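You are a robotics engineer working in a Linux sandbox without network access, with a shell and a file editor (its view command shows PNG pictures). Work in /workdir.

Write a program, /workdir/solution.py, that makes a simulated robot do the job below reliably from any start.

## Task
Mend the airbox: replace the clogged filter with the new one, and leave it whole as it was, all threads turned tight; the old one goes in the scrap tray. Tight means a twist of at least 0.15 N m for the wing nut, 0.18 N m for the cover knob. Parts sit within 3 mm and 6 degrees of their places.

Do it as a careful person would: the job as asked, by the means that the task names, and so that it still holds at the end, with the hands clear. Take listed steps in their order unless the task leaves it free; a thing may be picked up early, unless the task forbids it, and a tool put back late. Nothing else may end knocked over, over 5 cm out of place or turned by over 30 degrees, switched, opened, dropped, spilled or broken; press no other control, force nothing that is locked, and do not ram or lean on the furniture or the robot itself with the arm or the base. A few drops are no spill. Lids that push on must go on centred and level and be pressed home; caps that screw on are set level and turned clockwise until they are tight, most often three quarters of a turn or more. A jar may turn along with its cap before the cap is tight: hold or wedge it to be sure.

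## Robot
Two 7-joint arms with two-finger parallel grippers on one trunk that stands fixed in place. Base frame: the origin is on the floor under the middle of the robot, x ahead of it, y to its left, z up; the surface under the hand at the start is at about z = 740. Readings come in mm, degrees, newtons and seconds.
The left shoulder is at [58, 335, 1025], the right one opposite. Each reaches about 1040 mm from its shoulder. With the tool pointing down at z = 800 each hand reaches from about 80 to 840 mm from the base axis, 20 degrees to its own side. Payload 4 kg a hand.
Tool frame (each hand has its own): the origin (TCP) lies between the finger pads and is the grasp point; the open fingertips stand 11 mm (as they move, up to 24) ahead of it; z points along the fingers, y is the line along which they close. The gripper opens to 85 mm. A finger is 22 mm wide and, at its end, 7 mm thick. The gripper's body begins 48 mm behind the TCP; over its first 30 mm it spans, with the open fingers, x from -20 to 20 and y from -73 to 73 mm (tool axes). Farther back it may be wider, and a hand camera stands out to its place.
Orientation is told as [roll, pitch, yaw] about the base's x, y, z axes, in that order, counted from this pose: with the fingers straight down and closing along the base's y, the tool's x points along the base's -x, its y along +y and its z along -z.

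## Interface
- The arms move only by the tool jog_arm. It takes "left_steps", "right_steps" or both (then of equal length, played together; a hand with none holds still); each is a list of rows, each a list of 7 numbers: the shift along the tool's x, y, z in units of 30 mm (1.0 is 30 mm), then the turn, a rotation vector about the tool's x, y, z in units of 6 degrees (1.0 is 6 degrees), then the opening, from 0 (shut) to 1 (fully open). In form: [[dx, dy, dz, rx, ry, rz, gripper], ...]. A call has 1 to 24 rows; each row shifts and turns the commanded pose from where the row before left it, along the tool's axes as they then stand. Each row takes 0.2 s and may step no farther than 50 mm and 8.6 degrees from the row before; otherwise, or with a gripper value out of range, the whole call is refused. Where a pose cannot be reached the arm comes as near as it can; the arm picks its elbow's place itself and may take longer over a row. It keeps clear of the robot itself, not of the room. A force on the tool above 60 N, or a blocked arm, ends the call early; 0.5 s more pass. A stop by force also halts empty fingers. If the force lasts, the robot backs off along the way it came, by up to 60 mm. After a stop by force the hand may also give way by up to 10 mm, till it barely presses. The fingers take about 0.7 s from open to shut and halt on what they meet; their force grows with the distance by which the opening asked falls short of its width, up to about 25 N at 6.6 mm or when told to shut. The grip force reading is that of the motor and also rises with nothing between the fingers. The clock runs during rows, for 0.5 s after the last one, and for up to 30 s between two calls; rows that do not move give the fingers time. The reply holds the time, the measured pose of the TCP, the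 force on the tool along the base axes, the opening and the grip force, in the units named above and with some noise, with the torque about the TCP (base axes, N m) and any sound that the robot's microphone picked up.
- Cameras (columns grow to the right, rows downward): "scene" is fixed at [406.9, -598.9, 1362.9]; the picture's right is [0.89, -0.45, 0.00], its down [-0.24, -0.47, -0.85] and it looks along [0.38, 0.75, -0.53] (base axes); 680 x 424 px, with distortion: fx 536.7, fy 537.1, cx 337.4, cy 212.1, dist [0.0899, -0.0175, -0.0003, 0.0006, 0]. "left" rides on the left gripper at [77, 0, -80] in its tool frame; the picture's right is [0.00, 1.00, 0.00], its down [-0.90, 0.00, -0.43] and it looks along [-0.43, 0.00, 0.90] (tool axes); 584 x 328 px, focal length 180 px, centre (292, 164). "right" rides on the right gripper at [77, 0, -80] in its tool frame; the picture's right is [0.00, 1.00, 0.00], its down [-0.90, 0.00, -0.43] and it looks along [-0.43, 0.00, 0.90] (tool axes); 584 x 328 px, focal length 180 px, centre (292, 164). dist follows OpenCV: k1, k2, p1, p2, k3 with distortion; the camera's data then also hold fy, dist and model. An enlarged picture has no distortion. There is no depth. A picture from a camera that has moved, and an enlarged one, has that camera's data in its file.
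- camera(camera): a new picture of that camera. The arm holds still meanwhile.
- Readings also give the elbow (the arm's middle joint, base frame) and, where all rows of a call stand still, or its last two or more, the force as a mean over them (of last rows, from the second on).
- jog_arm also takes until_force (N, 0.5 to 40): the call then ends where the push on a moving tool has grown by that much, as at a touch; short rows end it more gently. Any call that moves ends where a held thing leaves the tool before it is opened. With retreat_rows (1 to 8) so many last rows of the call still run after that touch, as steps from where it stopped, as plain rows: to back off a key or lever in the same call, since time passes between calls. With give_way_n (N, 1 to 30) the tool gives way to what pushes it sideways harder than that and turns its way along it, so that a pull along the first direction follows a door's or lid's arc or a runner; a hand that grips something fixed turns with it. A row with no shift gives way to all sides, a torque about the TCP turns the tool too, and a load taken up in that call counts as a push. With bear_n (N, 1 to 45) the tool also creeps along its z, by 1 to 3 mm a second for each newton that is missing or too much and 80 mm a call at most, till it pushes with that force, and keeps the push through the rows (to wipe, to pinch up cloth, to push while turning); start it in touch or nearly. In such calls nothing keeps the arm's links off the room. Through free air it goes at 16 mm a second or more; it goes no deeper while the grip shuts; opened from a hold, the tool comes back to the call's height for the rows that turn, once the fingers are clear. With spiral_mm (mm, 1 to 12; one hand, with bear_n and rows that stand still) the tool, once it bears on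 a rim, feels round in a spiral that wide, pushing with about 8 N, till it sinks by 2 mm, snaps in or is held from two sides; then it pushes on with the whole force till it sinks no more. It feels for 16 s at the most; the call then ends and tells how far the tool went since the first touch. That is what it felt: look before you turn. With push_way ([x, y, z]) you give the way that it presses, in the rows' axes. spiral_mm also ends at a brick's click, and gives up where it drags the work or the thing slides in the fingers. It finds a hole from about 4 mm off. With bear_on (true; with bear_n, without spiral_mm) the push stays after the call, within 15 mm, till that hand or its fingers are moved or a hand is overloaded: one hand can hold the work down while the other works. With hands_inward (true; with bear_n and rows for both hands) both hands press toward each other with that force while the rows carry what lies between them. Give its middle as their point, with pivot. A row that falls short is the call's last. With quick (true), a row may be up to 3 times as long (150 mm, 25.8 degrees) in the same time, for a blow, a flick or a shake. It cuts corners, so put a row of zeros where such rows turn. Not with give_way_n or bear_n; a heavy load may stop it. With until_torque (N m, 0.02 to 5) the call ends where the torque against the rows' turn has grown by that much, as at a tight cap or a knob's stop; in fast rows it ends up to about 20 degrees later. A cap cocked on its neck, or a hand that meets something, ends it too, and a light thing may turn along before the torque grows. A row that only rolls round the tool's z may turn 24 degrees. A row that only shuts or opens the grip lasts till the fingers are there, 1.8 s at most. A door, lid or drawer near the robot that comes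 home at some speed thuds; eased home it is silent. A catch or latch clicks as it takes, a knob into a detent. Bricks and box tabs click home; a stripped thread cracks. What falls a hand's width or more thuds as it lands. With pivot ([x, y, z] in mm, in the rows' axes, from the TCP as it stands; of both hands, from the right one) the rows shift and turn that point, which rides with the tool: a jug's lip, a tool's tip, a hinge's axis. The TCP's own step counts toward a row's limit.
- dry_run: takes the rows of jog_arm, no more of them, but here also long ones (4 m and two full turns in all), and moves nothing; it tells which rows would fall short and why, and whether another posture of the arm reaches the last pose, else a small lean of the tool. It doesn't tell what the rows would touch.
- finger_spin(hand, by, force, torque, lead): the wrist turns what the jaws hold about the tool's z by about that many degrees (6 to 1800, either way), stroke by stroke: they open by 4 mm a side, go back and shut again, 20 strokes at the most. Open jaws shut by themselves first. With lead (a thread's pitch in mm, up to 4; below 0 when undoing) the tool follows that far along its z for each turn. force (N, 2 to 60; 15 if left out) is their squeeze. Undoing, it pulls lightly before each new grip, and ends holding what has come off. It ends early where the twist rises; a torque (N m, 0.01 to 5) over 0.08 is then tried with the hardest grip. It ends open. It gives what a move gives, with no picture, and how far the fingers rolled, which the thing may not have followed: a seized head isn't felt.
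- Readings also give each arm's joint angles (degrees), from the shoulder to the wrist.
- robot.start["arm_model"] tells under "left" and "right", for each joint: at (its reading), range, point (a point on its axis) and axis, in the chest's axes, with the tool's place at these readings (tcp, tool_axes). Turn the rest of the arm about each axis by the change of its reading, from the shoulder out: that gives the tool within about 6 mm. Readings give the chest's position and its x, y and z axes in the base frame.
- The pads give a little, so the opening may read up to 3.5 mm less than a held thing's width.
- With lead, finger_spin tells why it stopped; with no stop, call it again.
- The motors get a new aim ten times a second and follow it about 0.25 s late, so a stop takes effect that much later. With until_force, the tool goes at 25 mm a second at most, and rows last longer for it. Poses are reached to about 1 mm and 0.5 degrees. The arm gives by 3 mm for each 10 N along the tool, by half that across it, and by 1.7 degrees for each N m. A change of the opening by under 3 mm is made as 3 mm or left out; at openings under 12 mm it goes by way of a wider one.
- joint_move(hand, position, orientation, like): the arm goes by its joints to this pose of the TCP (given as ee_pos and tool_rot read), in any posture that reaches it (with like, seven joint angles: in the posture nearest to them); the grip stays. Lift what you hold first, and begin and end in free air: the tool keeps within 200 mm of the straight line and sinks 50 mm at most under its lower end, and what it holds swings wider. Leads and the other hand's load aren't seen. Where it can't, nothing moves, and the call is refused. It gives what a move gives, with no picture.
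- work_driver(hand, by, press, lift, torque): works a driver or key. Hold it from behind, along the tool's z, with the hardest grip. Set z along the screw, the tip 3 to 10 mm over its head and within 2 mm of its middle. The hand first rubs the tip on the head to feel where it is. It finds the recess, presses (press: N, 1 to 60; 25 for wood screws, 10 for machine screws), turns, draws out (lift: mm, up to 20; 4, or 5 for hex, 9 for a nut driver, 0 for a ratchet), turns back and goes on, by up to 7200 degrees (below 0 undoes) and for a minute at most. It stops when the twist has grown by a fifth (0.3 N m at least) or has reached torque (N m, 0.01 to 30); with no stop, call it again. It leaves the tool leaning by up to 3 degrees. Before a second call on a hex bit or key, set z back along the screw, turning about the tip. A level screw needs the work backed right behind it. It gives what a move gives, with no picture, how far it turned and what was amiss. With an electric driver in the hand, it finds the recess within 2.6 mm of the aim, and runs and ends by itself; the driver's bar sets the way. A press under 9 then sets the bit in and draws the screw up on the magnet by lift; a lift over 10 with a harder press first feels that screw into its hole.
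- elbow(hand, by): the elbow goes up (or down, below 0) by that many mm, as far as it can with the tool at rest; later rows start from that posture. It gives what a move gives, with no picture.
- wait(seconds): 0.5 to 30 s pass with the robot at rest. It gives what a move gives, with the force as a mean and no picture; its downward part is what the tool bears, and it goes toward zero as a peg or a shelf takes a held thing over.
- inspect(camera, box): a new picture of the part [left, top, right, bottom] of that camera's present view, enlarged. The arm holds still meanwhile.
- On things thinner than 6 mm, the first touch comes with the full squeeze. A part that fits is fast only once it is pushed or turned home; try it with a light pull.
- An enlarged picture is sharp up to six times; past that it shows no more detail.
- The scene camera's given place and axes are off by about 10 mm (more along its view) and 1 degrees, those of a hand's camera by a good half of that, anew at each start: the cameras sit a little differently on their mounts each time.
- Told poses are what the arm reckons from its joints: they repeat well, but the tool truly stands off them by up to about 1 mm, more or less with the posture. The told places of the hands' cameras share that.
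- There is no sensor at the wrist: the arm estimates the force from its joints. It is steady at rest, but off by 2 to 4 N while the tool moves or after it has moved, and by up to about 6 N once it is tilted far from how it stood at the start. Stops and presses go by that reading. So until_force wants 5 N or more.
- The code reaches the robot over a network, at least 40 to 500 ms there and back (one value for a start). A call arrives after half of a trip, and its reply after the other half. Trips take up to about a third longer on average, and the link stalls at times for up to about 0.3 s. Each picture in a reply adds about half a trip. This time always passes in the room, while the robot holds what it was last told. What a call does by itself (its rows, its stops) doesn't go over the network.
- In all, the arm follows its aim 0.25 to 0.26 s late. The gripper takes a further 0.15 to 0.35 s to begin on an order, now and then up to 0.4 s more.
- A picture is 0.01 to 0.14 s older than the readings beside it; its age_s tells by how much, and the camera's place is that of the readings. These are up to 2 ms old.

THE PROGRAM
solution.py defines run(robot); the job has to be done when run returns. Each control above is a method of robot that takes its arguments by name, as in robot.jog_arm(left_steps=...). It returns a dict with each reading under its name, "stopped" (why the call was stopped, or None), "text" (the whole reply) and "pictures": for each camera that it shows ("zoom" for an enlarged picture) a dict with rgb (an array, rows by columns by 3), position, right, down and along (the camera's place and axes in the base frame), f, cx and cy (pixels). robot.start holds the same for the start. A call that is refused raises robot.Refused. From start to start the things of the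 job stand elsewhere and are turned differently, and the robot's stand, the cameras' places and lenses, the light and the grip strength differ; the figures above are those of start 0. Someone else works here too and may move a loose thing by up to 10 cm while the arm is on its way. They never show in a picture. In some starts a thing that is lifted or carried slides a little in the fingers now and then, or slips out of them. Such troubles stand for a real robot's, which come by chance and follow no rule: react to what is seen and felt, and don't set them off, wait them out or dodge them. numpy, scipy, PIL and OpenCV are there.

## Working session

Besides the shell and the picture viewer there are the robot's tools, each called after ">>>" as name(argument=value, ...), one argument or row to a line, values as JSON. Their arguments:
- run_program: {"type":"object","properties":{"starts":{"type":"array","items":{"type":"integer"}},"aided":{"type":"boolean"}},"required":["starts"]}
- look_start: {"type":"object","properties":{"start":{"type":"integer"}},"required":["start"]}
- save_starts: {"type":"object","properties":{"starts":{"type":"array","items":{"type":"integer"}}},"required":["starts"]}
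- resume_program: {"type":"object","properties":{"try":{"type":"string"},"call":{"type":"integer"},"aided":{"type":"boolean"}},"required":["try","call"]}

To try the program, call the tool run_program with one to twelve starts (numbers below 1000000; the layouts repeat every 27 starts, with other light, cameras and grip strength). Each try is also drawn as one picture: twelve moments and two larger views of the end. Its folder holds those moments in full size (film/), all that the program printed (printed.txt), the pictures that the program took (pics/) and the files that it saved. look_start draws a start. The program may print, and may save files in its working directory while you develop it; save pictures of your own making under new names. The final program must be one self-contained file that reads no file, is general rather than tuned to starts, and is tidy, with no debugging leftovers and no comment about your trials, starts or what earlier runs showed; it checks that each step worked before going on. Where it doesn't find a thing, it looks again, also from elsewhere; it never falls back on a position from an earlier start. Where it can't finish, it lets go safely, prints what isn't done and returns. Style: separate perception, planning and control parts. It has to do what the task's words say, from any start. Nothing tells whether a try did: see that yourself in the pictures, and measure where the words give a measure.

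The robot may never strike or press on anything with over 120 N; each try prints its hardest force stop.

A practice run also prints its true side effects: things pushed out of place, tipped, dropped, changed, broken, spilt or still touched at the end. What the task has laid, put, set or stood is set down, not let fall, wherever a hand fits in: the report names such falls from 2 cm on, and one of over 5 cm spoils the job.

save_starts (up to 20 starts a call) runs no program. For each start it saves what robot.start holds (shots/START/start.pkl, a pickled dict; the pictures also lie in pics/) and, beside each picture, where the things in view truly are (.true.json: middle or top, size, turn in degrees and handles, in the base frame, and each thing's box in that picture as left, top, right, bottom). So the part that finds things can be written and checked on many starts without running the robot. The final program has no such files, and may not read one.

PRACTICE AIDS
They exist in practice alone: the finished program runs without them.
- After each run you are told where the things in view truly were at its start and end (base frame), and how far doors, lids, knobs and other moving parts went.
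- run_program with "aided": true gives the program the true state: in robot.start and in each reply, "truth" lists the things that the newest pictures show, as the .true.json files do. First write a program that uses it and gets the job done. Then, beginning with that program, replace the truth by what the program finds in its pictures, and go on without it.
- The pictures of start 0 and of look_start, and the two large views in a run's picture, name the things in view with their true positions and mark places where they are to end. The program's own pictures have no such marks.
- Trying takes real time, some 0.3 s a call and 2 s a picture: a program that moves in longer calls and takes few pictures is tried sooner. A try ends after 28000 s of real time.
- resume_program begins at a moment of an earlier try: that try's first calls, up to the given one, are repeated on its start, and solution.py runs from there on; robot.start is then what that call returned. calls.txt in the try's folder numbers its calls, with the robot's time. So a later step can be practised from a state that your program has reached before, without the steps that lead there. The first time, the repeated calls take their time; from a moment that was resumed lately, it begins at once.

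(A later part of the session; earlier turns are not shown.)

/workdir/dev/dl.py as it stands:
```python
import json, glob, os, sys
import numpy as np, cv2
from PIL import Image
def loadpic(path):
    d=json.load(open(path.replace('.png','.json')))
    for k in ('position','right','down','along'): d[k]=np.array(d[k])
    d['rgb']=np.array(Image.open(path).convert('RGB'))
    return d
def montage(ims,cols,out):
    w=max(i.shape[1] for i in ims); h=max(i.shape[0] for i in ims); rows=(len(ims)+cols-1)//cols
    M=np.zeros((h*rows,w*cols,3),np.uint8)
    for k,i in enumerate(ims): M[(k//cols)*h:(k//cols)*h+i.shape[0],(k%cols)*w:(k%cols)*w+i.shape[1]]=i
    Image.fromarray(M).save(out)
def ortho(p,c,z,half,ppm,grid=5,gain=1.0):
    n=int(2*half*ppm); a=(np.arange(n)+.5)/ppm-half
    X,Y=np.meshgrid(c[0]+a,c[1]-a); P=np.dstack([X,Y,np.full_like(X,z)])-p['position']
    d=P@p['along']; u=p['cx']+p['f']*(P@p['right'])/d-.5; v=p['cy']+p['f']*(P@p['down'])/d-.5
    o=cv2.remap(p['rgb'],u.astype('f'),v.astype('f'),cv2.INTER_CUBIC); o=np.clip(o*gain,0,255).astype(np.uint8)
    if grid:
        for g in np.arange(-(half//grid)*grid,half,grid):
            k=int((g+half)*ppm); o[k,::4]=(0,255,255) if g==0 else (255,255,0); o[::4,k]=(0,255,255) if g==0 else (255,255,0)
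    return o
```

```bash
cd /workdir/dev; cat p2_perception.py
```

```text
# ======================================================================================================================
# Perception
# ======================================================================================================================

# Bounds on log(red / green), log(green / blue) and log(brightness), less those of the table top.
COLOURS = {'wood': ((-0.08, 0.30), (-0.14, 0.28), (-1.10, 0.60)),
           'red': ((0.40, 2.00), (-0.60, 0.25), (-1.50, 0.50)),
           'olive': ((-0.35, -0.08), (-0.14, 0.25), (-1.00, 0.40)),
           'black': ((-0.35, 0.12), (-0.60, -0.12), (-3.00, -0.35))}
SURE = 0.62                 # the share of a part's edges that has to show for it to count as seen

# How far a fit may stray from its start: shifts along, and turns about, the part's x, y and z.
STANDING = np.array([20, 20, 0.3, 0.05, 0.05, 20])
ANY_HEIGHT = np.array([20, 20, 10, 0.05, 0.05, 20])
HELD = np.array([5, 1, 2, 0.3, 3, 5])
CAMERA_ERROR = np.array([4, 4, 8, 0.7, 0.7, 0.7])


def tints_of(rgb):
    logs = np.log(cv2.blur(rgb.astype(np.float32), (2, 2)) + 8)
    return np.dstack([logs[..., 0] - logs[..., 1], logs[..., 1] - logs[..., 2], logs.mean(axis=2)])


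def table_tint(rgb):
    """The tint of the table top in a wide picture; it stands in for a white balance."""
    tints = tints_of(rgb).reshape(-1, 3)
    warm = tints[(tints[:, 0] > 0.08) & (tints[:, 1] > 0.18) & (tints[:, 2] > 4.0)]
    return np.median(warm if len(warm) else tints, axis=0)


def camera_pose(picture):
    left, _, right = np.linalg.svd(np.column_stack([picture['right'], picture['down'], picture['along']]))
    return frame(picture['position'], left @ right)


def pixels_at(image, places):
    places = places.astype(np.float32)
    return cv2.remap(image, places[..., 0], places[..., 1], cv2.INTER_LINEAR, borderMode=cv2.BORDER_REPLICATE)


class View:
    """A picture from a hand's camera, with the poses of that camera and of its hand."""

    def __init__(self, picture, mount, error, table, opening):
        self.rgb, self.focal = np.asarray(picture['rgb']), picture['f']
        self.centre = np.array([picture['cx'], picture['cy']]) - 0.5
        self.told = camera_pose(picture)
        self.camera = self.told @ error
        self.hand = self.told @ inverse(mount)
        self.table = table
        self.fingers = [planes_of(apply(self.hand, solid)) for solid in finger_solids(opening)]
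        self.directions = {}

    @cached_property
    def logs(self):
        return np.log(self.rgb.astype(np.float32) + 15)

    @cached_property
    def smooth(self):
        return cv2.GaussianBlur(self.logs, (0, 0), 0.8)

    @cached_property
    def grain(self):
        return float(np.median(np.linalg.norm(np.diff(self.smooth, axis=1), axis=2)))

    @cached_property
    def tints(self):
        return tints_of(self.rgb) - self.table

    def project(self, points, camera=None):
        local = apply(inverse(self.camera if camera is None else camera), points)
        return local[..., :2] / np.maximum(local[..., 2:], 1.0) * self.focal + self.centre

    def scale(self, point):
        """Pixels for each mm at this point."""
        return self.focal / max(apply(inverse(self.camera), point)[2], 20.0)

    def shows(self, points, solids=()):
        """Which points lie in the picture, hidden neither by the fingers nor by these solids."""
        places = self.project(points)
        shown = ((places > 3) & (places < np.array(self.rgb.shape[1::-1]) - 4)).all(axis=1)
        for planes in (*self.fingers, *solids):
            shown[shown] = ~hidden_by(planes, points[shown], self.camera[:3, 3])
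        return shown

    def has_colour(self, points, colour):
        low, high = np.array(COLOURS[colour]).T
        places = np.clip(self.project(points).round(), 0, np.array(self.rgb.shape[1::-1]) - 1).astype(int)
        tints = self.tints[places[..., 1], places[..., 0]]
        return ((tints > low) & (tints < high)).all(axis=-1)

    def edge_directions(self, blur):
        """For each pixel, cosine and sine of twice the angle across its edge; near zero where there is none."""
        if blur not in self.directions:
            image = cv2.GaussianBlur(self.logs, (0, 0), blur)
            dy, dx = np.gradient(image, axis=(0, 1))
            xx, yy, xy = (dx * dx).sum(axis=2), (dy * dy).sum(axis=2), (dx * dy).sum(axis=2)
            strength = xx + yy + 4 * np.median(xx + yy) + (0.025 / blur) ** 2
            self.directions[blur] = np.dstack([(xx - yy) / strength, 2 * xy / strength]).astype(np.float32)
        return self.directions[blur]


@dataclass
class Sighting:
    """A part's pose in a view, and the edges in the picture that bear it out."""
    view: View
    part: Part
    pose: np.ndarray
    points: np.ndarray      # on the part's edges, in its own frame
    pixels: np.ndarray      # where they were found
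    across: np.ndarray      # the way across each edge in the picture
    share: float            # of the edges that should show, how many lie where they should

    def misses(self, pose, camera=None):
        return ((self.view.project(apply(pose, self.points), camera) - self.pixels) * self.across).sum(axis=1)


def edges_in_view(view, part, pose, others):
    """The part's edge points that show at this pose, where they show, and the ways along and across them."""
    shown = view.shows(apply(pose, part.points), [*part.planes_at(pose), *others])
    points = part.points[shown]
    places = view.project(apply(pose, points))
    along = view.project(apply(pose, points + 0.3 * part.tangents[shown])) - places
    along /= np.maximum(np.linalg.norm(along, axis=1, keepdims=True), 1e-9)
    return points, places, along, along[:, ::-1] * [-1, 1]


def match_edges(view, part, pose, others, reach):
    """Look across each of the part's edges, so many pixels either way, for an edge in the picture."""
    points, places, along, across = edges_in_view(view, part, pose, others)
    if len(points) < 0.2 * len(part.points):
        return Sighting(view, part, pose, points[:0], places[:0], across[:0], 0.0)
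    offsets = np.arange(-reach - 2, reach + 2.01, 0.5)
    lines = places[:, None] + offsets[None, :, None] * across[:, None]
    strips = [pixels_at(view.smooth, lines + shift * along[:, None]) for shift in (-1.5, 0, 1.5)]
    profile = sum(strips) / 3
    slope = np.linalg.norm(profile[:, 2:] - profile[:, :-2], axis=2)
    sideways = np.linalg.norm(strips[2] - strips[0], axis=2)[:, 1:-1] / 3
    offsets = offsets[1:-1]
    peaks = (slope == ndimage.maximum_filter1d(slope, 7, axis=1)) & (np.abs(offsets) <= reach)
    peaks &= (slope > max(0.02, 2.0 * view.grain)) & (sideways < 0.6 * slope)
    merit = peaks * np.sqrt(slope) * np.exp(-(offsets / reach) ** 2)
    found = np.flatnonzero(merit.max(axis=1) > 0)
    best = merit[found].argmax(axis=1)
    before, top, after = (slope[found, best + step] for step in (-1, 0, 1))
    offset = offsets[best] + 0.25 * (before - after) / (before - 2 * top + after - 1e-9)
    tolerance = max(1.0, 0.02 * part.radius * view.scale(pose[:3, 3]))
    return Sighting(view, part, pose, points[found], places[found] + offset[:, None] * across[found], across[found],
                    float((np.abs(offset) < tolerance).sum() / len(points)))


def solve(misses, start, spreads, noise):
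    """Robust least squares: the values, likely within their spreads of zero, that make the misses small."""
    values = np.array(start, float)
    for _ in range(6):
        now = misses(values)
        slopes = np.column_stack([(misses(values + step) - now) / 1e-3 for step in 1e-3 * np.eye(len(values))])
        weights = 0.25 / (noise ** 2 + now ** 2)
        normal = slopes.T @ (slopes * weights[:, None]) + np.diag(spreads ** -2.0)
        values -= np.linalg.solve(normal, slopes.T @ (weights * now) + values / spreads ** 2)
    return values


def search_step(view, part, pose):
    return max(part.radius / 20, 1.2 / view.scale(pose[:3, 3]))


def fit(view, part, start, spreads, others=()):
    """Draw the part's edges onto those of the picture, from a pose that is nearly right."""
    step = search_step(view, part, start) * view.scale(start[:3, 3])
    values = np.zeros(6)
    for reach in (2.5 * step, 1.6 * step, step, 0.6 * step, 0):
        reach = max(round(reach), 2)
        sighting = match_edges(view, part, start @ nudge(values), others, reach)
        if len(sighting.points) < 12:
            return sighting
        values = solve(lambda v: sighting.misses(start @ nudge(v)), values, spreads, max(0.5, reach / 5))
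    return match_edges(view, part, start @ nudge(values), others, 2)


def placements(view, part, guess, radius, turns, others):
    """Slide and turn the part's outline over the picture; gives (merit, pose) of the best place for each turn."""
    step = search_step(view, part, guess)
    marks = np.arange(-(radius // step), radius // step + 1) * step
    shifts = np.array([(x, y, 0.0) for x in marks for y in marks if math.hypot(x, y) <= radius])
    directions = view.edge_directions(max(1, round(0.6 * step * view.scale(guess[:3, 3]))))
    found = []
    for angle in turns:
        pose = guess @ nudge([0, 0, 0, 0, 0, angle])
        points, _, _, across = edges_in_view(view, part, pose, others)
        if len(points) < 0.2 * len(part.points):
            continue
        points, across = points[::2], across[::2]
        wanted = np.column_stack([across[:, 0] ** 2 - across[:, 1] ** 2, 2 * across[:, 0] * across[:, 1]])
        seen = pixels_at(directions, view.project(apply(pose, points)[None] + shifts[:, None]))
        merit = (seen * wanted).sum(axis=(1, 2)) / (len(points) + 10)
        found.append((merit.max(), moved(pose, *shifts[merit.argmax()])))
    return found


def turns_of(part, within=90.0):
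    within = min(within, part.period / 2)
    return np.arange(-within, within + 0.1, 6.0)


def best_apart(found, count, apart):
    """The best few of some (merit, pose), no two of them within this distance and 15 degrees."""
    kept = []
    for merit, pose in sorted(found, key=lambda item: -item[0]):
        if len(kept) < count and all(length(xy_of(pose) - xy_of(other)) > apart
                                     or (apart < 10 and abs(wrap(yaw_of(pose) - yaw_of(other))) > 15)
                                     for _, other in kept):
            kept.append((merit, pose))
    return kept


def colour_share(view, part, pose, others=()):
    """How much of the part's top, just inside its rim, has the part's colour."""
    if part.colour is None:
        return 1.0
    rim = part.lines[0] if part is not TRAY else along_line(part.lines[1], 20)[0]
    points = apply(pose, rim * [0.8, 0.8, 1])
    shown = view.shows(points, [*part.planes_at(pose), *others])
    return float(view.has_colour(points[shown], part.colour).mean()) if shown.any() else 0.0


def locate(view, part, guess, radius, spreads, others=(), within=90.0):
    """The part near the guess in a close view, or None."""
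    starts = best_apart(placements(view, part, guess, radius, turns_of(part, within), others), 3, 3.0)
    sightings = [fit(view, part, pose, spreads, others) for _, pose in starts]
    best = max(sightings, key=lambda sighting: sighting.share, default=None)
    if best and best.share >= SURE and colour_share(view, part, best.pose, others) > 0.5:
        return best
    return None


def candidates(view, part, centre, radius, z, others=()):
    """Where the part may stand at this height in a wide view, as (merit, pose)."""
    tile = max(18.0, 0.6 * part.radius)
    marks = np.arange(-radius, radius + 1, 1.4 * tile)
    spots = np.array([(x, y) for x in marks for y in marks if math.hypot(x, y) <= radius + tile]) + centre
    tops = lifted(spots, z + part.lines[0][0, 2])
    likely = view.shows(tops, others)
    if part.colour:
        patch = lifted(stadium(2, 2, 4), 0)[None] * np.array([0.35, 0.7])[:, None, None] * tile
        likely &= view.has_colour(tops[:, None] + patch.reshape(-1, 3), part.colour).mean(axis=1) > 0.15
    found = []
    for spot in spots[likely]:
        found += placements(view, part, level_pose(spot, z, 0), tile, turns_of(part)[::2], others)
    return [(merit * colour_share(view, part, pose, others), pose) for merit, pose in best_apart(found, 8, 15.0)]


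def calibrate(sightings):
    """The camera's error on its mount, and the parts' poses, from sightings of parts that stood still."""
    poses = {}
    for sighting in sightings:
        poses.setdefault(sighting.part, level_pose(xy_of(sighting.pose), TABLE + sighting.part.seat,
                                                   yaw_of(sighting.pose)))
    parts = list(poses)

    def placed(values, part):
        x, y, angle = values[6 + 3 * parts.index(part):][:3]
        return poses[part] @ nudge([x, y, 0, 0, 0, angle])

    def misses(values):
        error = nudge(values[:6])
        return np.concatenate([s.misses(placed(values, s.part), s.view.told @ error) for s in sightings])

    values = np.zeros(6 + 3 * len(parts))
    spreads = np.concatenate([CAMERA_ERROR, np.full(3 * len(parts), 20.0)])
    for noise in (20, 4, 1, 0.6):
        values = solve(misses, values, spreads, noise)
    return nudge(values[:6]), {part: placed(values, part) for part in parts}, float(np.median(np.abs(misses(values))))
```

```bash
cd /workdir/dev; cat p3_planning.py p4_control.py
```

```text
# ======================================================================================================================
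# Planning
# ======================================================================================================================

WRIST = 310.0               # from the TCP up to the middle of the wrist
STRETCH = 722.0             # the farthest that the wrist may be from the shoulder
MAX_ROLL = 130.0            # how far the hand may turn from the middle of its last joint's range
CELL = 5.0
GRID_CORNER = np.array([0.0, -1000.0])
GRID = np.stack(np.meshgrid(np.arange(240), np.arange(400), indexing='ij'), axis=-1) * CELL + GRID_CORNER


class Reach:
    """What one arm can do with its hand pointing down."""

    def __init__(self, shoulder):
        self.shoulder = shoulder

    def distance(self, xy):
        return np.linalg.norm(np.asarray(xy) - self.shoulder[:2], axis=-1)

    def yaw_for(self, xy, roll):
        """The hand's yaw here at which its last joint stands so far from the middle of its range."""
        return bearing(xy - self.shoulder[:2]) + 180 + roll

    def roll(self, hand):
        return wrap(yaw_of(hand) - self.yaw_for(xy_of(hand), 0))

    def leaned(self, hand):
        """The pose, leaned about the TCP toward the shoulder if the wrist would be out of reach."""
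        outward = heading(bearing(xy_of(hand) - self.shoulder[:2]))
        lean = turn([0.25 * outward[1], -0.25 * outward[0], 0])
        for _ in range(160):
            if length(apply(hand, [0, 0, WRIST]) - self.shoulder) <= STRETCH:
                break
            hand = frame(hand[:3, 3], lean @ hand[:3, :3])
        return hand

    def line(self, start, roll, goal, step):
        """Poses on the straight way from the start, where the wrist has this roll; it never turns past its stop."""
        yaws = self.yaw_for(xy_of(start), roll), self.yaw_for(xy_of(goal), self.roll(goal))
        leans = [Rotation.from_matrix(pose[:3, :3] @ turn([0, 0, -yaw])).as_rotvec(degrees=True)
                 for pose, yaw in zip((start, goal), yaws)]
        count = max(1, math.ceil(length(goal[:3, 3] - start[:3, 3]) / step), math.ceil(abs(yaws[1] - yaws[0]) / 7.5))
        while True:
            poses = [self.leaned(frame(start[:3, 3] + share * (goal[:3, 3] - start[:3, 3]),
                                       turn(leans[0] + share * (leans[1] - leans[0]))
                                       @ turn([0, 0, yaws[0] + share * (yaws[1] - yaws[0])])))
                     for share in np.arange(1, count + 1) / count]
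            if count > 100 or all(length(steps_of(inverse(a) @ b)[3:]) < 8.4 for a, b in zip(poses, poses[1:])):
                return poses
            count += 1 + count // 4


def hand_points(opening):
    """Points on the underside of the hand, its camera and its wrist, in the hand's frame."""
    fingers = [(x, side * (opening / 2 + y), z) for side in (-1, 1) for x in (-12, 12)
               for y, z in ((0, -24), (13, -24), (34, 12))]
    body = [(x, y, 48) for x in (-22, 22) for y in np.linspace(-75, 75, 9)]
    camera = [(x, y, 60) for x in (-98, -80, -62) for y in (-18, 0, 18)]
    return np.vstack([fingers, body, camera, circle(45, 70), circle(68, 76)])


def underside(part):
    """Points that cover a part's underside, in its own frame."""
    corners = np.vstack(part.solids)[:, :2]
    rim = along_line(lifted(corners[ConvexHull(corners).vertices], 0), 12)[0]
    return np.vstack([rim * share for share in (1, 0.7, 0.35)] + [np.zeros((1, 3))])


def cells_of(xy):
    return np.clip(np.round((xy - GRID_CORNER) / CELL), 0, np.array(GRID.shape[:2]) - 1).astype(np.int32)


def clearance(mask):
    """For each cell, how far it is to the nearest one outside the mask."""
    return ndimage.distance_transform_edt(mask) * CELL


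class Table:
    """A map of the table: where it is bare, where the known things stand, and what else stands on it."""

    def __init__(self):
        self.poses = {}
        self.bare = np.zeros(GRID.shape[:2], bool)
        self.strange = np.zeros(GRID.shape[:2])
        self.from_edge = np.zeros(GRID.shape[:2])

    def survey(self, views):
        """Whatever is on the table, and is neither wood nor known, is taken to be tall."""
        points = lifted(GRID.reshape(-1, 2), TABLE)
        wood = sum(view.shows(points) & view.has_colour(points, 'wood') for view in views).reshape(GRID.shape[:2]) > 0
        wood = ndimage.binary_opening(ndimage.binary_closing(wood), iterations=2)
        known = clearance(self.known_heights() == 0) <= 25
        labels, _ = ndimage.label(wood | known)
        self.bare = labels == labels[tuple(cells_of(xy_of(self.poses[BASE])))]
        behind_edge = np.maximum.accumulate(self.bare, axis=0)
        strange = ndimage.binary_opening(behind_edge & ~self.bare, iterations=2)
        self.strange = np.where(strange, np.minimum(20 + 2.5 * clearance(strange), 270), 0)
        self.from_edge = clearance(behind_edge)

    def known_heights(self, without=None):
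        heights = np.zeros(GRID.shape[:2])
        for part, pose in self.poses.items():
            for solid in part.solids if part is not without else ():
                corners = apply(pose, solid)
                covered = np.zeros(heights.shape, np.uint8)
                cv2.fillConvexPoly(covered, cv2.convexHull(cells_of(corners[:, :2])[:, ::-1].copy()), 1)
                heights = np.maximum(heights, covered * (corners[:, 2].max() - TABLE))
        return heights

    def tops(self, without=None):
        """The z of the tallest thing within 10 mm of each cell; far below the table where there is none."""
        heights = ndimage.maximum_filter(np.maximum(self.known_heights(without), self.strange), 5)
        return np.where(heights > 0, TABLE + heights, 0.0)

    def solids(self, without=None):
        """The known things, as they hide others from a camera."""
        return [planes for part, pose in self.poses.items() if part not in (without, TRAY)
                for planes in part.planes_at(pose)[-1 if part is BASE and self.on_stud(without) else 0:]]

    def on_stud(self, part):
        return part in self.poses and length(xy_of(self.poses[part]) - xy_of(self.poses[BASE])) < 12

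    def in_tray(self, part):
        corners = apply(inverse(self.poses[TRAY]) @ self.poses[part], part.solids[0])
        return bool((np.abs(corners[:, :2]) < [80, 65]).all() and corners[:, 2].min() < 12)


def overlap(tops, points):
    """How far these points would have to rise to pass over everything."""
    cells = cells_of(points[:, :2])
    return float((tops[cells[:, 0], cells[:, 1]] - points[:, 2]).max())


def best_grasp(tops, reach, part, pose):
    """Of the ways to hold a part at this pose, the one with the most room; gives (cost, hand pose)."""
    options = []
    points = hand_points(part.opening)
    for angle in np.arange(0, 360, part.period or 30):
        hand = pose @ nudge([0, 0, part.grip, 0, 0, angle])
        roll = abs(reach.roll(hand))
        if roll <= MAX_ROLL:
            crowding = max(0.0, overlap(tops, apply(reach.leaned(hand), points)) + 10)
            options.append((crowding + roll / 100, hand))
    return min(options, key=lambda option: option[0])


def free_place(table, part, reaches, near):
    """A level pose on the bare table for a part, where each of these arms has room to take it again."""
    tops = table.tops(without=part)
    room = clearance(table.bare & (tops == 0))
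    for margin in (35, 20, 5):
        usable = (room > part.radius + margin) & (table.from_edge > part.radius + 20 + margin)
        for reach in reaches:
            usable &= (reach.distance(GRID) > 340) & (reach.distance(GRID) < 650)
        usable[np.arange(usable.shape[0]) % 3 > 0] = usable[:, np.arange(usable.shape[1]) % 3 > 0] = False
        spots = GRID[usable]
        costs = (np.linalg.norm(spots - near, axis=1) - 1.5 * np.minimum(room[usable], part.radius + 60)
                 - np.minimum(table.from_edge[usable], 130))
        for spot in spots[np.argsort(costs)[:60]]:
            for roll in (0, 45, -45, 90):
                pose = level_pose(spot, TABLE, reaches[0].yaw_for(spot, roll))
                if all(best_grasp(tops, reach, part, pose)[0] < 1.3 for reach in reaches):
                    return pose
    raise Trouble(f'there is no room on the table for the {part.name}')


def route(tops, reach, start, roll, goal, points):
    """The corners of a way for the hand: straight if that is clear, else up, over and down."""
    def rise_needed(first, last):
        return max(overlap(tops, apply(pose, points)) + 8 for pose in reach.line(first, roll, last, 10))

    if rise_needed(start, goal) <= 0:
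        return [goal]
    z = min(start[2, 3], goal[2, 3])
    z = min(z + max(0.0, rise_needed(at_height(start, z), at_height(goal, z))), TABLE + 320)
    corners = [at_height(start, z)] if z > start[2, 3] + 1 else []
    return corners + ([at_height(goal, z)] if z > goal[2, 3] + 1 else []) + [goal]


# ======================================================================================================================
# Control
# ======================================================================================================================

FULL_OPENING = 85.0
TO_TOOL = np.array([-1 / 30, 1 / 30, -1 / 30, -1 / 6, 1 / 6, -1 / 6])   # from steps in the hand's frame to a row


class Arm:
    """One arm with its gripper and its camera."""

    def __init__(self, robot, side, readings):
        self.robot, self.side, self.readings = robot, side, readings
        self.sign = 1 if side == 'left' else -1
        self.reach = Reach(np.array(readings['chest position']) + [58, 335 * self.sign, 0])
        self.opening = FULL_OPENING
        self.load = None                # the part that it holds
        self.held = np.eye(4)           # that part's pose in the hand's frame
        picture = robot.camera(camera=side)['pictures'][side]
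        self.mount = inverse(self.pose) @ camera_pose(picture)
        self.camera_error = np.eye(4)
        self.tint = table_tint(np.asarray(picture['rgb']))
        self.focal, self.size = picture['f'], np.array(np.shape(picture['rgb'])[1::-1])

    def reading(self, name):
        return self.readings[f'{self.side}_{name}']

    @property
    def pose(self):
        return frame(self.reading('ee_pos'),
                     Rotation.from_euler('xyz', self.reading('tool_rot'), degrees=True).as_matrix())

    @property
    def load_pose(self):
        return self.pose @ self.held

    @property
    def roll(self):
        """How far the hand is turned from the middle of its range; the last joint tells which way round."""
        joint = -self.sign * self.reading('joint angles')[6]
        return joint + wrap(self.reach.roll(self.pose) - joint)

    @property
    def width(self):
        return self.reading('gripper_width')

    def wide_view(self):
        return self.view_of(self.robot.camera(camera=self.side)['pictures'][self.side])

    def close_view(self, point, radius):
        """An enlarged picture of what lies within this radius of a point."""
        local = apply(inverse(self.pose @ self.mount @ self.camera_error), point)
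        depth = max(local[2], 30.0)
        half = np.clip(self.focal * radius / depth / self.size[1], 1 / 12, 1 / 2) * self.size
        middle = np.clip(self.size / 2 + self.focal * local[:2] / depth, half, self.size - half)
        box = [int(round(edge)) for edge in (*(middle - half), *(middle + half))]
        return self.view_of(self.robot.inspect(camera=self.side, box=box)['pictures']['zoom'])

    def view_of(self, picture):
        return View(picture, self.mount, self.camera_error, self.tint, self.width)

    def send(self, steps, rest=0, **options):
        """Play steps, given in the hand's frame, and some rows of rest. Tells whether a touch ended them."""
        rows = [[*map(float, step * TO_TOOL), self.opening / FULL_OPENING] for step in [*steps, *np.zeros((rest, 6))]]
        for first in range(0, len(rows), 24):
            reply = self.robot.jog_arm(**{f'{self.side}_steps': rows[first:first + 24]}, **options)
            self.readings.update(reply)
            if self.load and self.opening == 0 and self.width < self.load.width - 6:
                raise Mishap(f'the {self.load.name} left the fingers')
            if reply['stopped']:
                return True
        return False

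    def play(self, poses, **options):
        poses = [self.pose, *poses]
        return self.send([steps_of(inverse(a) @ b) for a, b in zip(poses, poses[1:])], **options)

    def move(self, goal, step=35.0, **options):
        return self.play(self.reach.line(self.pose, self.roll, goal, step), **options)

    def shift(self, dz, step=20.0, **options):
        return self.move(moved(self.pose, dz=dz), step, **options)

    def settle(self, goal, point=(0, 0, 0), within=0.25):
        """Trim the hand's position until this point of it is where it would be at the goal."""
        for _ in range(5):
            miss = apply(self.reach.leaned(goal), point) - apply(self.pose, point)
            if length(miss[:2]) < within and abs(miss[2]) < 2 * within:
                break
            self.move(moved(self.pose, *(0.6 * miss)), rest=1)
        if length(miss) > 5:
            raise Trouble(f'the {self.side} arm cannot get to where it is needed')

    def spin(self, angle, rate=20.0, then_up=0.0, **options):
        """Turn the hand about its own axis, anticlockwise from above, by so many degrees a row."""
        count = max(1, math.ceil(abs(angle) / rate))
        steps = [np.array([0, 0, 0, 0, 0, angle / count])] * count
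        if then_up:
            steps += [np.zeros(6), np.array([0, 0, then_up, 0, 0, 0])]
        return self.send(steps, **options)

    def open(self, opening):
        self.load = None
        if abs(opening - self.opening) > 1:
            self.opening = opening
            self.send([], rest=2)

    def shut_on(self, part):
        self.opening = 0.0
        self.send([], rest=2)
        if not -4.5 < self.width - part.width < 2.0:
            raise Mishap(f'the fingers missed the {part.name}')
        self.load, self.held = part, nudge([0, 0, -part.grip, 0, 0, 0])
```

```bash
cd /workdir/dev; cat p5_job.py; cat dbg.py; cat pr.sh; cat lib.py
```

```text
# ======================================================================================================================
# The job
# ======================================================================================================================

TIGHT = 0.35                # N m: enough over what is asked to cover the error of the torque's reading
TRIES = 4


class Job:
    def __init__(self, robot):
        readings = dict(robot.start)
        self.arms = [Arm(robot, side, readings) for side in ('left', 'right')]
        self.main = self.helper = None
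        self.table = Table()
        self.poses = self.table.poses
        self.homes = {}                 # each part's pose on the stud
        self.threads = {}               # for each thread, the degrees for which it still held
        self.to_do = ['find the airbox, the new filter and the tray',
                      *(f'take off the {part.name}' for part in STACK),
                      'put the clogged filter in the tray',
                      *(f'fit the {part.name}' for part in (NEW_FILTER, *reversed(STACK)))]

    def run(self):
        self.survey()
        self.done()
        for part in STACK:
            self.retry(self.set_aside, part)
            self.done()
        self.retry(self.scrap, OLD_FILTER)
        self.done()
        for part in (NEW_FILTER, *reversed(STACK)):
            self.retry(self.mount, part)
            self.done()
        self.park(self.main)

    def done(self):
        print('done:', self.to_do.pop(0))

    def retry(self, step, part):
        for tries_left in reversed(range(TRIES)):
            try:
                return step(part)
            except Mishap as mishap:
                if not tries_left:
                    raise
                print(f'{mishap}; looking for it again')
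                self.back_off(part)

    def back_off(self, part):
        """Open the hand that lost or missed a part, and note where that happened."""
        for arm in self.arms:
            if arm.opening == 0:
                if arm.load:
                    self.poses[part] = level_pose(xy_of(arm.pose), TABLE, yaw_of(arm.load_pose))
                    if self.table.on_stud(part):
                        self.poses[part] = self.homes[part]
                arm.open(part.opening)
                arm.shift(20)

    def give_up(self):
        """Put down what is held, and take the hands away."""
        for arm in self.arms:
            if arm.load:
                if length(xy_of(arm.load_pose) - self.stud) > 12:
                    self.put_down(arm, free_place(self.table, arm.load, [arm.reach], xy_of(arm.pose)))
                else:
                    arm.shift(TABLE + arm.load.seat - arm.load_pose[2, 3], 2, until_force=6)
            arm.open(max(arm.opening, min(arm.width + 12, FULL_OPENING)))
            arm.move(at_height(arm.pose, max(arm.pose[2, 3], TABLE + 200)))

    # ---- Getting about -----------------------------------------------------------------------------------------------

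    @property
    def stud(self):
        return xy_of(self.poses[BASE])

    def travel(self, arm, goal):
        points = hand_points(arm.width)
        if arm.load:
            points = np.vstack([points, apply(arm.held, underside(arm.load))])
        tops = self.table.tops()
        if arm.load or length(xy_of(goal) - xy_of(arm.pose)) > 30:
            tops = np.maximum(tops, TABLE + 40)
        for corner in route(tops, arm.reach, arm.pose, arm.roll, goal, points):
            if arm.move(corner, 30.0 if arm.load else 40.0):
                raise Trouble(f'the {arm.side} hand ran into something')

    def park(self, arm):
        spot = np.array([350.0, 400.0 * arm.sign])
        if length(xy_of(arm.pose) - spot) > 10:
            arm.move(at_height(arm.pose, max(arm.pose[2, 3], TABLE + 200)))
            roll = np.clip(arm.roll, -MAX_ROLL, MAX_ROLL)
            self.travel(arm, level_pose(spot, TABLE + 290, arm.reach.yaw_for(spot, roll)))

    def make_room_for(self, arm):
        for other in self.arms:
            if other is not arm:
                self.park(other)

    def hand_over(self, arm, xy, z, roll):
        self.travel(arm, level_pose(xy, z, arm.reach.yaw_for(xy, roll)))

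    # ---- Looking -----------------------------------------------------------------------------------------------------

    def look(self, arm, part, guess, radius, within=90.0):
        """The part near the guess, as the hand sees it from where it is; or None."""
        view = arm.close_view(apply(guess, [0, 0, 0.8 * part.height]), 1.1 * part.radius + radius)
        spreads = ANY_HEIGHT
        sighting = locate(view, part, guess, radius, spreads, self.table.solids(without=part), within)
        return sighting if sighting and abs(sighting.pose[2, 3] - guess[2, 3]) < 20 else None

    def scan(self, arm, view, part, centre, radius, z=TABLE):
        """Take a close look at the likeliest places in a wide view."""
        found = candidates(view, part, centre, radius, z, self.table.solids(without=part))
        for merit, guess in best_apart(found, 4, 25.0):
            sighting = merit > 0.15 and self.look(arm, part, guess, 10)
            if sighting:
                return sighting
        return None

    def lookouts(self):
        """Takes the hands, one after the other, to places high over the table."""
        yield from self.arms
        for arm in self.arms:
            xy = 550 * heading(bearing(xy_of(arm.pose)))
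            self.hand_over(arm, xy, TABLE + 310, -20 * arm.sign)
            yield arm
        for arm in self.arms:
            self.make_room_for(arm)
            for angle, roll in ((5, 60), (25, -60), (45, 0)):
                self.hand_over(arm, 530 * heading(angle * arm.sign), TABLE + 310, roll * arm.sign)
                yield arm

    def survey(self):
        wanted = {COVER: TABLE + COVER.seat, NEW_FILTER: TABLE, TRAY: TABLE}
        views = []
        for arm in self.lookouts():
            views.append(arm.wide_view())
            for part, z in list(wanted.items()):
                sighting = self.scan(arm, views[-1], part, xy_of(arm.pose), 600, z)
                if sighting:
                    self.poses[part] = level_pose(xy_of(sighting.pose), wanted.pop(part), yaw_of(sighting.pose))
            if not wanted and len(views) > 1:
                break
        if wanted:
            raise Trouble('not found: ' + ', '.join(part.name for part in wanted))
        self.note_airbox(xy_of(self.poses[COVER]), yaw_of(self.poses[COVER]))
        self.main, self.helper = sorted(self.arms, key=lambda arm: arm.reach.distance(self.stud) - 5 * arm.sign)
        self.park(self.helper)
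        views += self.measure_airbox()
        self.table.survey(views)

    def note_airbox(self, stud, yaw):
        """The carburettor, along the base's y, lies on the side away from the robot."""
        yaw = bearing(stud) - 90 + wrap(yaw - bearing(stud) + 90, 180)
        self.poses[BASE] = level_pose(stud, TABLE, yaw)
        for part in (NEW_FILTER, OLD_FILTER, *STACK):
            self.homes[part] = level_pose(stud, TABLE + part.seat, yaw)
        self.poses.update({part: self.homes[part] for part in (COVER, KNOB)})

    def measure_airbox(self):
        """Look at the airbox from all round: that gives the stud's place and the error of the hand's camera."""
        arm, views, sightings = self.main, [], []
        for roll, z in ((-110, 205), (-40, 190), (35, 205), (110, 185), (0, 215), (-75, 200)):
            self.hand_over(arm, self.stud, TABLE + z, roll * arm.sign)
            arm.send([], rest=1)
            views.append(arm.wide_view())
            view = arm.close_view(apply(self.poses[COVER], [0, 0, 90]), 66)
            cover = locate(view, COVER, self.poses[COVER], 25, ANY_HEIGHT, KNOB.planes_at(self.poses[KNOB]), 12)
            knob = cover and locate(view, KNOB, moved(cover.pose, dz=COVER.height), 4, ANY_HEIGHT)
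            if knob:
                sightings += [cover, knob]
                self.note_airbox(xy_of(knob.pose), yaw_of(cover.pose))
            if len(sightings) >= 8:
                arm.camera_error, poses, miss = calibrate(sightings)
                if miss < 1.0:
                    self.note_airbox(xy_of(poses[KNOB]), yaw_of(poses[COVER]))
                    self.poses.update(poses)
                    for view in views:
                        view.camera = view.told @ arm.camera_error
                    return views
        raise Trouble('the airbox could not be measured')

    def find_on_stud(self, arm, part):
        """The part's pose on the stud, seen from above it."""
        guess = self.poses.get(part, self.homes[part])
        first = arm.roll if length(xy_of(arm.pose) - self.stud) < 5 else 0
        across = wrap(yaw_of(guess) + 60 - arm.reach.yaw_for(self.stud, 0), 180)
        for roll in (across if part is NUT else np.clip(first, -MAX_ROLL, MAX_ROLL), 50, -50, 110):
            self.hand_over(arm, self.stud, max(guess[2, 3] + part.grip + 35, TABLE + STUD_TOP + 35), roll)
            self.poses[part] = guess
            sighting = self.look(arm, part, guess, 6)
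            if sighting:
                self.poses[part] = level_pose(xy_of(sighting.pose), sighting.pose[2, 3], yaw_of(sighting.pose))
                return self.poses[part]
        raise Trouble(f'the {part.name} is not to be seen on the stud')

    def find_on_table(self, arm, part):
        """Hover over the part and find its pose; it may have been moved since it was last seen."""
        for _ in range(3):
            guess = self.poses[part]
            self.travel(arm, self.hover_over(arm, part, guess))
            sighting = self.look(arm, part, guess, 14) or self.search(arm, part, xy_of(guess))
            self.poses[part] = level_pose(xy_of(sighting.pose), guess[2, 3], yaw_of(sighting.pose))
            if length(xy_of(sighting.pose) - xy_of(sighting.view.hand)) < 20:
                break
        return self.poses[part]

    def hover_over(self, arm, part, pose):
        if part is TRAY:
            return moved(self.hover_over(arm, OLD_FILTER, pose), dz=60)
        hand = best_grasp(self.table.tops(without=part), arm.reach, part, pose)[1]
        return at_height(hand, max(hand[2, 3] + 45, TABLE + 90))

    def search(self, arm, part, centre):
        """Look for a part all round the place where it was, from several sides."""
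        print(f'the {part.name} is not where it was; looking around')
        for roll, z, radius in ((None, 0, 130), (0, 170, 130), (100, 170, 150), (-100, 170, 150), (40, 250, 300)):
            if roll is not None:
                self.hand_over(arm, centre, TABLE + z + part.height / 2, roll)
            sighting = self.scan(arm, arm.wide_view(), part, centre, radius)
            if sighting:
                return sighting
        raise Trouble(f'the {part.name} is lost')

    def check_hold(self, arm):
        """See how the part lies in the fingers."""
        part = arm.load
        view = arm.close_view(apply(arm.load_pose, [0, 0, 0.8 * part.height]), 1.1 * part.radius + 8)
        sighting = locate(view, part, view.hand @ arm.held, 8, HELD, within=12)
        if sighting:
            arm.held = inverse(view.hand) @ sighting.pose
        return sighting is not None

    # ---- Taking and putting ------------------------------------------------------------------------------------------

    def grasp(self, arm, part, hand):
        """Come down on a part from above with the jaws open, and shut them."""
        arm.open(part.opening)
        self.travel(arm, at_height(hand, max(arm.pose[2, 3], hand[2, 3] + 25)))
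        arm.move(moved(hand, dz=part.height - part.grip + 28 + (0 if part is COVER else 0)))
        if arm.move(hand, 5, until_force=12):
            arm.opening = 0.0
            raise Mishap(f'the fingers came down on the {part.name}')
        arm.settle(hand, within=0.4)
        arm.shut_on(part)
        seen = inverse(arm.pose) @ self.poses.pop(part)
        arm.held = level_pose([seen[0, 3], 0], seen[2, 3], yaw_of(seen) - wrap(yaw_of(seen), part.period or 360))

    def pick_up(self, arm, part):
        self.make_room_for(arm)
        arm.open(part.opening if arm is self.main else FULL_OPENING)
        pose = self.find_on_table(arm, part)
        self.grasp(arm, part, best_grasp(self.table.tops(without=part), arm.reach, part, pose)[1])
        arm.shift(25, 8)
        self.check_hold(arm)

    def put_down(self, arm, place):
        """Carry the held part to a place on the table or in the tray, lower it till it touches, and let go."""
        part = arm.load
        hand = best_grasp(self.table.tops(), arm.reach, part, place)[1]
        goal = hand @ nudge([0, 0, -part.grip, 0, 0, -yaw_of(arm.held)]) @ nudge([0, 0, 0, 0, 0, 2 * yaw_of(arm.held)])
        goal = goal @ inverse(arm.held)
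        self.travel(arm, moved(goal, dz=50))
        arm.move(moved(goal, dz=12), 5, until_force=8)
        for _ in range(3):
            touched = arm.shift(place[2, 3] - 5 - arm.load_pose[2, 3], 1.2, until_force=6)
            if touched and arm.load_pose[2, 3] < place[2, 3] + 8:
                break
        else:
            raise Trouble(f'the {part.name} does not come to rest where it should')
        self.poses[part] = level_pose(xy_of(arm.load_pose), place[2, 3], yaw_of(arm.load_pose))
        arm.open(part.opening)
        arm.move(at_height(arm.pose, max(arm.pose[2, 3] + 45, TABLE + 90)))

    def take_off(self, part):
        """Take a part off the stud, unscrewing it if it is threaded, and hold it over the stud."""
        arm = self.main
        self.make_room_for(arm)
        arm.open(part.opening)
        pose = self.find_on_stud(arm, part)
        if part.pitch:
            self.unscrew(arm, part)
        else:
            self.grasp(arm, part, best_grasp(np.zeros(GRID.shape[:2]), arm.reach, part, pose)[1])
        clear = moved(arm.pose, dz=TABLE + STUD_TOP + 10 - arm.load_pose[2, 3])
        if arm.move(clear, 5, until_force=15):
            raise Trouble(f'the {part.name} does not come off the stud')
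        self.check_hold(arm)

    def set_aside(self, part):
        if part in self.poses and not self.table.on_stud(part):
            self.find_on_table(self.main, part)
            return
        self.take_off(part)
        near = self.stud + [0, 60 * self.main.sign]
        self.put_down(self.main, free_place(self.table, part, [self.main.reach], near))

    def scrap(self, part):
        carrier = min(self.arms, key=lambda arm: max(arm.reach.distance(xy_of(self.poses[TRAY])), 690)
                      + (arm is self.helper))
        if carrier is self.main:
            self.find_on_table(carrier, TRAY)
        if part not in self.poses or self.table.on_stud(part):
            self.take_off(part)
            if carrier is self.helper:
                self.put_down(self.main, free_place(self.table, part, [self.main.reach, carrier.reach], self.stud))
                self.make_room_for(carrier)
                self.find_on_table(carrier, TRAY)
        if not carrier.load:
            self.pick_up(carrier, part)
        self.put_down(carrier, moved(self.poses[TRAY], dz=TRAY_FLOOR))

    def bring_near(self, part):
        """Put a part that the main hand could not take upright at a place where it can."""
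        xy = xy_of(self.poses[part])
        if self.main.reach.distance(xy) > 690:
            arm = min(self.arms, key=lambda arm: arm.reach.distance(xy))
            self.pick_up(arm, part)
            self.put_down(arm, free_place(self.table, part, [arm.reach, self.main.reach], self.stud))

    def mount(self, part):
        arm = self.main
        if not self.table.on_stud(part):
            self.bring_near(part)
            self.pick_up(arm, part)
            self.lower_onto_stud(arm, part)
            if part.pitch:
                self.start_thread(arm, part)
            self.poses[part] = level_pose(self.stud, arm.load_pose[2, 3], yaw_of(arm.load_pose))
            arm.open(part.opening)
        if part.pitch:
            self.screw_down(arm, part)
        arm.move(at_height(arm.pose, max(arm.pose[2, 3] + 30, TABLE + STUD_TOP + 35)))
        off = inverse(self.homes[part]) @ self.find_on_stud(arm, part)
        if length(off[:2, 3]) > 2.5 or abs(off[2, 3]) > 2.2:
            raise Trouble(f'the {part.name} is not home')

    def lower_onto_stud(self, arm, part):
        home = self.homes[part]
        turns = [0] if part is COVER else np.arange(0, 360, 15 if part.pitch else part.period or 15)
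        hands = [home @ nudge([0, 0, 0, 0, 0, angle]) for angle in [*turns, 180]]
        wanted = part.stroke / 2
        home = min(hands, key=lambda pose: abs(arm.reach.roll(pose @ inverse(arm.held)) - wanted))

        def hand_at(height):
            return at_height(home, TABLE + height) @ inverse(arm.held)

        self.travel(arm, hand_at(STUD_TOP + 10))
        self.check_hold(arm)
        arm.move(hand_at(STUD_TOP + 10))
        rest = part.seat + part.pitch * (self.threads.get(part, 0) + part.stroke / 2) / 360
        for ledge in part.ledges:
            if not arm.move(hand_at(ledge + 4), 4, until_force=8):
                arm.settle(hand_at(ledge + 4), arm.held[:3, 3], 0.2)
            stopped = arm.shift(TABLE + ledge - 5 - arm.load_pose[2, 3], 1, until_force=7)
            if stopped and arm.load_pose[2, 3] > TABLE + max(ledge - 2.5, rest + 1.5):
                arm.send([], rest=2, bear_n=8, spiral_mm=3)
        if arm.load_pose[2, 3] > TABLE + rest + 7:
            arm.shift(TABLE + rest + 4 - arm.load_pose[2, 3], 4, until_force=8)
        if arm.load_pose[2, 3] > TABLE + rest + 0.7:
            arm.shift(TABLE + rest - 4 - arm.load_pose[2, 3], 1, until_force=7)
        if arm.load_pose[2, 3] > TABLE + rest + 2:
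            raise Trouble(f'the {part.name} does not go down the stud')

    # ---- Threads -----------------------------------------------------------------------------------------------------

    def hand_on_stud(self, arm, part, roll):
        """The hold on a threaded part at which the wrist's roll is nearest to this."""
        pose = self.poses[part]
        off = wrap(arm.reach.yaw_for(self.stud, roll) - yaw_of(pose), part.period)
        options = [roll - off + step for step in (0, part.period, -part.period)]
        roll = next(option for option in options if abs(option) <= MAX_ROLL)
        return level_pose(self.stud, pose[2, 3] + part.grip, arm.reach.yaw_for(self.stud, roll))

    def stroke(self, arm, part, angle, **options):
        """Turn the held part; tells whether the twist stopped that, and how far the hand went."""
        before = arm.roll
        stopped = arm.spin(angle, **options)
        return stopped, arm.roll - before

    def regrip(self, arm, part, roll, turned):
        """Let go of a part on its thread, turn the wrist back and take it again."""
        z = self.poses[part][2, 3] + part.pitch * turned / 360
        self.poses[part] = level_pose(self.stud, z, yaw_of(arm.pose))
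        hand = self.hand_on_stud(arm, part, roll)
        arm.open(part.opening)
        arm.spin(arm.reach.roll(hand) - arm.roll)
        arm.settle(hand, within=0.4)
        arm.shut_on(part)

    def unscrew(self, arm, part):
        pose = self.poses[part]
        self.grasp(arm, part, self.hand_on_stud(arm, part, -part.stroke / 2))
        self.poses[part] = pose
        total = 0
        while total < 15 * 360:
            z = arm.pose[2, 3]
            _, turned = self.stroke(arm, part, part.stroke / 2 - arm.roll, rate=20 if total else 6, then_up=3.5, rest=2)
            if arm.pose[2, 3] - z > 2.6:
                self.threads[part] = total
                del self.poses[part]
                return
            total += turned
            self.regrip(arm, part, -part.stroke / 2, turned)
        raise Trouble(f'the {part.name} does not come off its thread')

    def start_thread(self, arm, part):
        """Turn the part about the stud under a light push until it no longer lifts off."""
        for _ in range(6):
            start, axis = arm.pose, level_pose(self.stud, 0, 0)
            angles = np.arange(8, arm.roll + part.stroke / 2, 8)
            arm.play([moved(axis @ nudge([0, 0, 0, 0, 0, -a]) @ inverse(axis) @ start, dz=-1.5 - part.pitch * a / 360)
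                      for a in angles])
            z = arm.pose[2, 3]
            arm.shift(4, 2, rest=2)
            if arm.pose[2, 3] - z < 1.5:
                return
            arm.spin(part.stroke / 2 - arm.roll)
            arm.shift(-8, 1, until_force=7)
        raise Trouble(f'the {part.name} does not take its thread')

    def screw_down(self, arm, part):
        total, turned = part.stroke, 0
        while total < 15 * 360:
            self.regrip(arm, part, part.stroke / 2, turned)
            rate = 20 if total + 1.5 * part.stroke < self.threads[part] else 4
            stopped, turned = self.stroke(arm, part, -part.stroke / 2 - arm.roll, rate=rate, until_torque=0.25)
            total -= turned
            if stopped:
                break
        else:
            raise Trouble(f'the {part.name} does not come tight')
        for _ in range(3):
            arm.send([], rest=3)
            if arm.reading('moment')[2] > TIGHT:
                break
            arm.spin(-15, rate=1.5, until_torque=0.2)
        self.poses[part] = level_pose(self.stud, TABLE + part.seat, yaw_of(arm.pose))
        arm.open(part.opening)


def run(robot):
    job = Job(robot)
    try:
        job.run()
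    except (Trouble, robot.Refused) as trouble:
        print(f'stopping: {trouble}')
        try:
            job.give_up()
        except (Trouble, robot.Refused) as further:
            print(f'while letting go: {further}')
        print('not done: ' + '; '.join(job.to_do))


# ---------------- development logging (not part of the final program) ----------------
import time as _time, traceback as _tb
from PIL import Image as _Image
_run, _locate, _calibrate = run, locate, calibrate
_state = {'n': 0, 'k': 0, 'truth': {}}
np.set_printoptions(suppress=True, linewidth=200)
def _show(p): return np.r_[p[:3, 3], Rotation.from_matrix(p[:3, :3]).as_euler('xyz', degrees=True)].round(2).tolist()
def _caller():
    return '>'.join(f.name for f in _tb.extract_stack()[:-2] if f.name not in ('run', '_run', '<module>', 'send', 'play', 'retry', 'call') and 'solution' in f.filename)[-60:]
class _Proxy:
    def __init__(s, r): s.r = r; s.start = r.start; s.Refused = r.Refused
    def __getattr__(s, name):
        def call(**k):
            rep = getattr(s.r, name)(**k); _state['n'] += 1
            for t in rep.get('truth', []) or []:
                if 'centre' in t: _state['truth'][t['name']] = t
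            if name == 'jog_arm':
                side = 'left' if 'left_steps' in k else 'right'; rows = np.array(k[side + '_steps']); g = lambda n: rep[side + '_' + n]
                extra = [l for l in rep['text'].split('\n') if l and not l.startswith(('left_', 'right_', 'chest', 't:', 'truth'))]
                extra = [l for l in extra if l != rep['stopped'] and 'joints allow' not in l]
                print('#%d t%.0f %s %s n%d d%s r%.0f g%.0f %s -> %s %s F%s Mz%.2f w%.1f j7 %.0f %s %s' % (_state['n'], rep['t'], side[0], _caller(), len(rows), (rows[:, :3].sum(0) * [-30, 30, -30]).round(1).tolist(), -6 * rows[:, 5].sum(), rows[-1, 6] * 85,
                    {a: b for a, b in k.items() if 'steps' not in a} or '', g('ee_pos'), g('tool_rot'), g('force'), g('moment')[2], g('gripper_width'), g('joint angles')[6], ('STOP ' + rep['stopped']) if rep['stopped'] else '', extra or ''))
            return rep
        return call
def locate(view, part, guess, radius, spreads, others=(), within=90.0):
    starts = best_apart(placements(view, part, guess, radius, turns_of(part, within), others), 3, 3.0)
    allf = sorted([fit(view, part, p, spreads, others) for _, p in starts], key=lambda s: -s.share)
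    s = _locate(view, part, guess, radius, spreads, others, within); b = s or (allf[0] if allf else None)
    name = {'cover': 'airbox cover'}.get(part.name, part.name); t = _state['truth'].get(name)
    print('   LOC #%d %s %s %s shares %s col %s pose %s%s%s' % (_state['n'], _caller(), part.name, 'ok' if s else 'NONE', [round(a.share, 2) for a in allf], b and round(colour_share(view, part, b.pose, others), 2), b and _show(b.pose),
          ' inhand %s' % _show(inverse(view.hand) @ b.pose) if b and spreads is HELD else '', ' TRUE %s %s %s %s' % (t['centre'][:2], t['foot_top_z'][0], t['yaw'], t['tilt']) if t else ''))
    _state['k'] += 1
    with open('loc%03d.pkl' % _state['n'] if part is not KNOB else 'loc%03dk.pkl' % _state['n'], 'wb') as f:
        import pickle; pickle.dump(dict(n=_state['n'], part=part.name, guess=guess, radius=radius, spreads=spreads, others=list(others), within=within, told=view.told, camera=view.camera, hand=view.hand, table=view.table, fingers=view.fingers, focal=view.focal, centre=view.centre, pose=b and b.pose, ok=bool(s), truth=t, jpg=cv2.imencode('.png', view.rgb)[1]), f)
    return s
def calibrate(sightings):
    e, p, m = _calibrate(sightings); print('   CAL', _show(e), {k.name: _show(v) for k, v in p.items()}, round(m, 2)); return e, p, m
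def run(robot):
    t = _time.time()
    try: _run(_Proxy(robot))
    except Exception: print(_tb.format_exc())
    print('real seconds', round(_time.time() - t))
#!/bin/bash
# pr.sh RUN : condensed log
sed -E "s/\[\"(left|right) joints allow[^\"]*\"\]//; s/-?0\.0([],])/0\1/g; s/, /,/g; s/stopped in (row [0-9]+) \([a-z ]+\): /\1 /; s/; the commanded pose is now the measured one//; s/'until_//; s/>move / /; s/ by the amount asked//; s/the force on the tool changed.*/force/; s/(set_aside|survey|scrap|mount)>//; s/ j7.*[0-9]  $//; s/ t[0-9]+ / /" /workdir/runs/$1*/printed.txt
import os,sys,time,pickle
D=os.path.dirname(os.path.abspath(__file__))
for f in ('p0_geometry','p1_parts','p2_perception','p3_planning'):
    if os.path.exists(f'{D}/{f}.py'): exec(compile(open(f'{D}/{f}.py').read(),f+'.py','exec'))
from dl import *
def hand_of(d,side): return frame(d[side+'_ee_pos'],Rotation.from_euler('xyz',d[side+'_tool_rot'],degrees=True).as_matrix())
def truth(s):
    T={}
    for c in ('scene','left','right'):
        for t in json.load(open(f'{D}/../shots/{s}/pics/000_{c}.true.json'))['things']:
            if 'centre' in t: T[t['name']]=t
    return T
def draw(view,sights,gain=1):
    im=np.clip(view.rgb*float(gain),0,255).astype(np.uint8)
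    for s in sights:
        if s is None: continue
        _,pl,_,_=edges_in_view(view,s.part,s.pose,())
        for a in pl: cv2.circle(im,(int(a[0]*16),int(a[1]*16)),12,(255,0,255),-1,cv2.LINE_AA,4)
        for a in view.project(apply(s.pose,s.points)): cv2.circle(im,(int(a[0]*16),int(a[1]*16)),14,(0,255,0),-1,cv2.LINE_AA,4)
    return im
def show(p): return np.r_[p[:3,3],Rotation.from_matrix(p[:3,:3]).as_euler('xyz',degrees=True)].round(2)
np.set_printoptions(suppress=True,linewidth=160)
```

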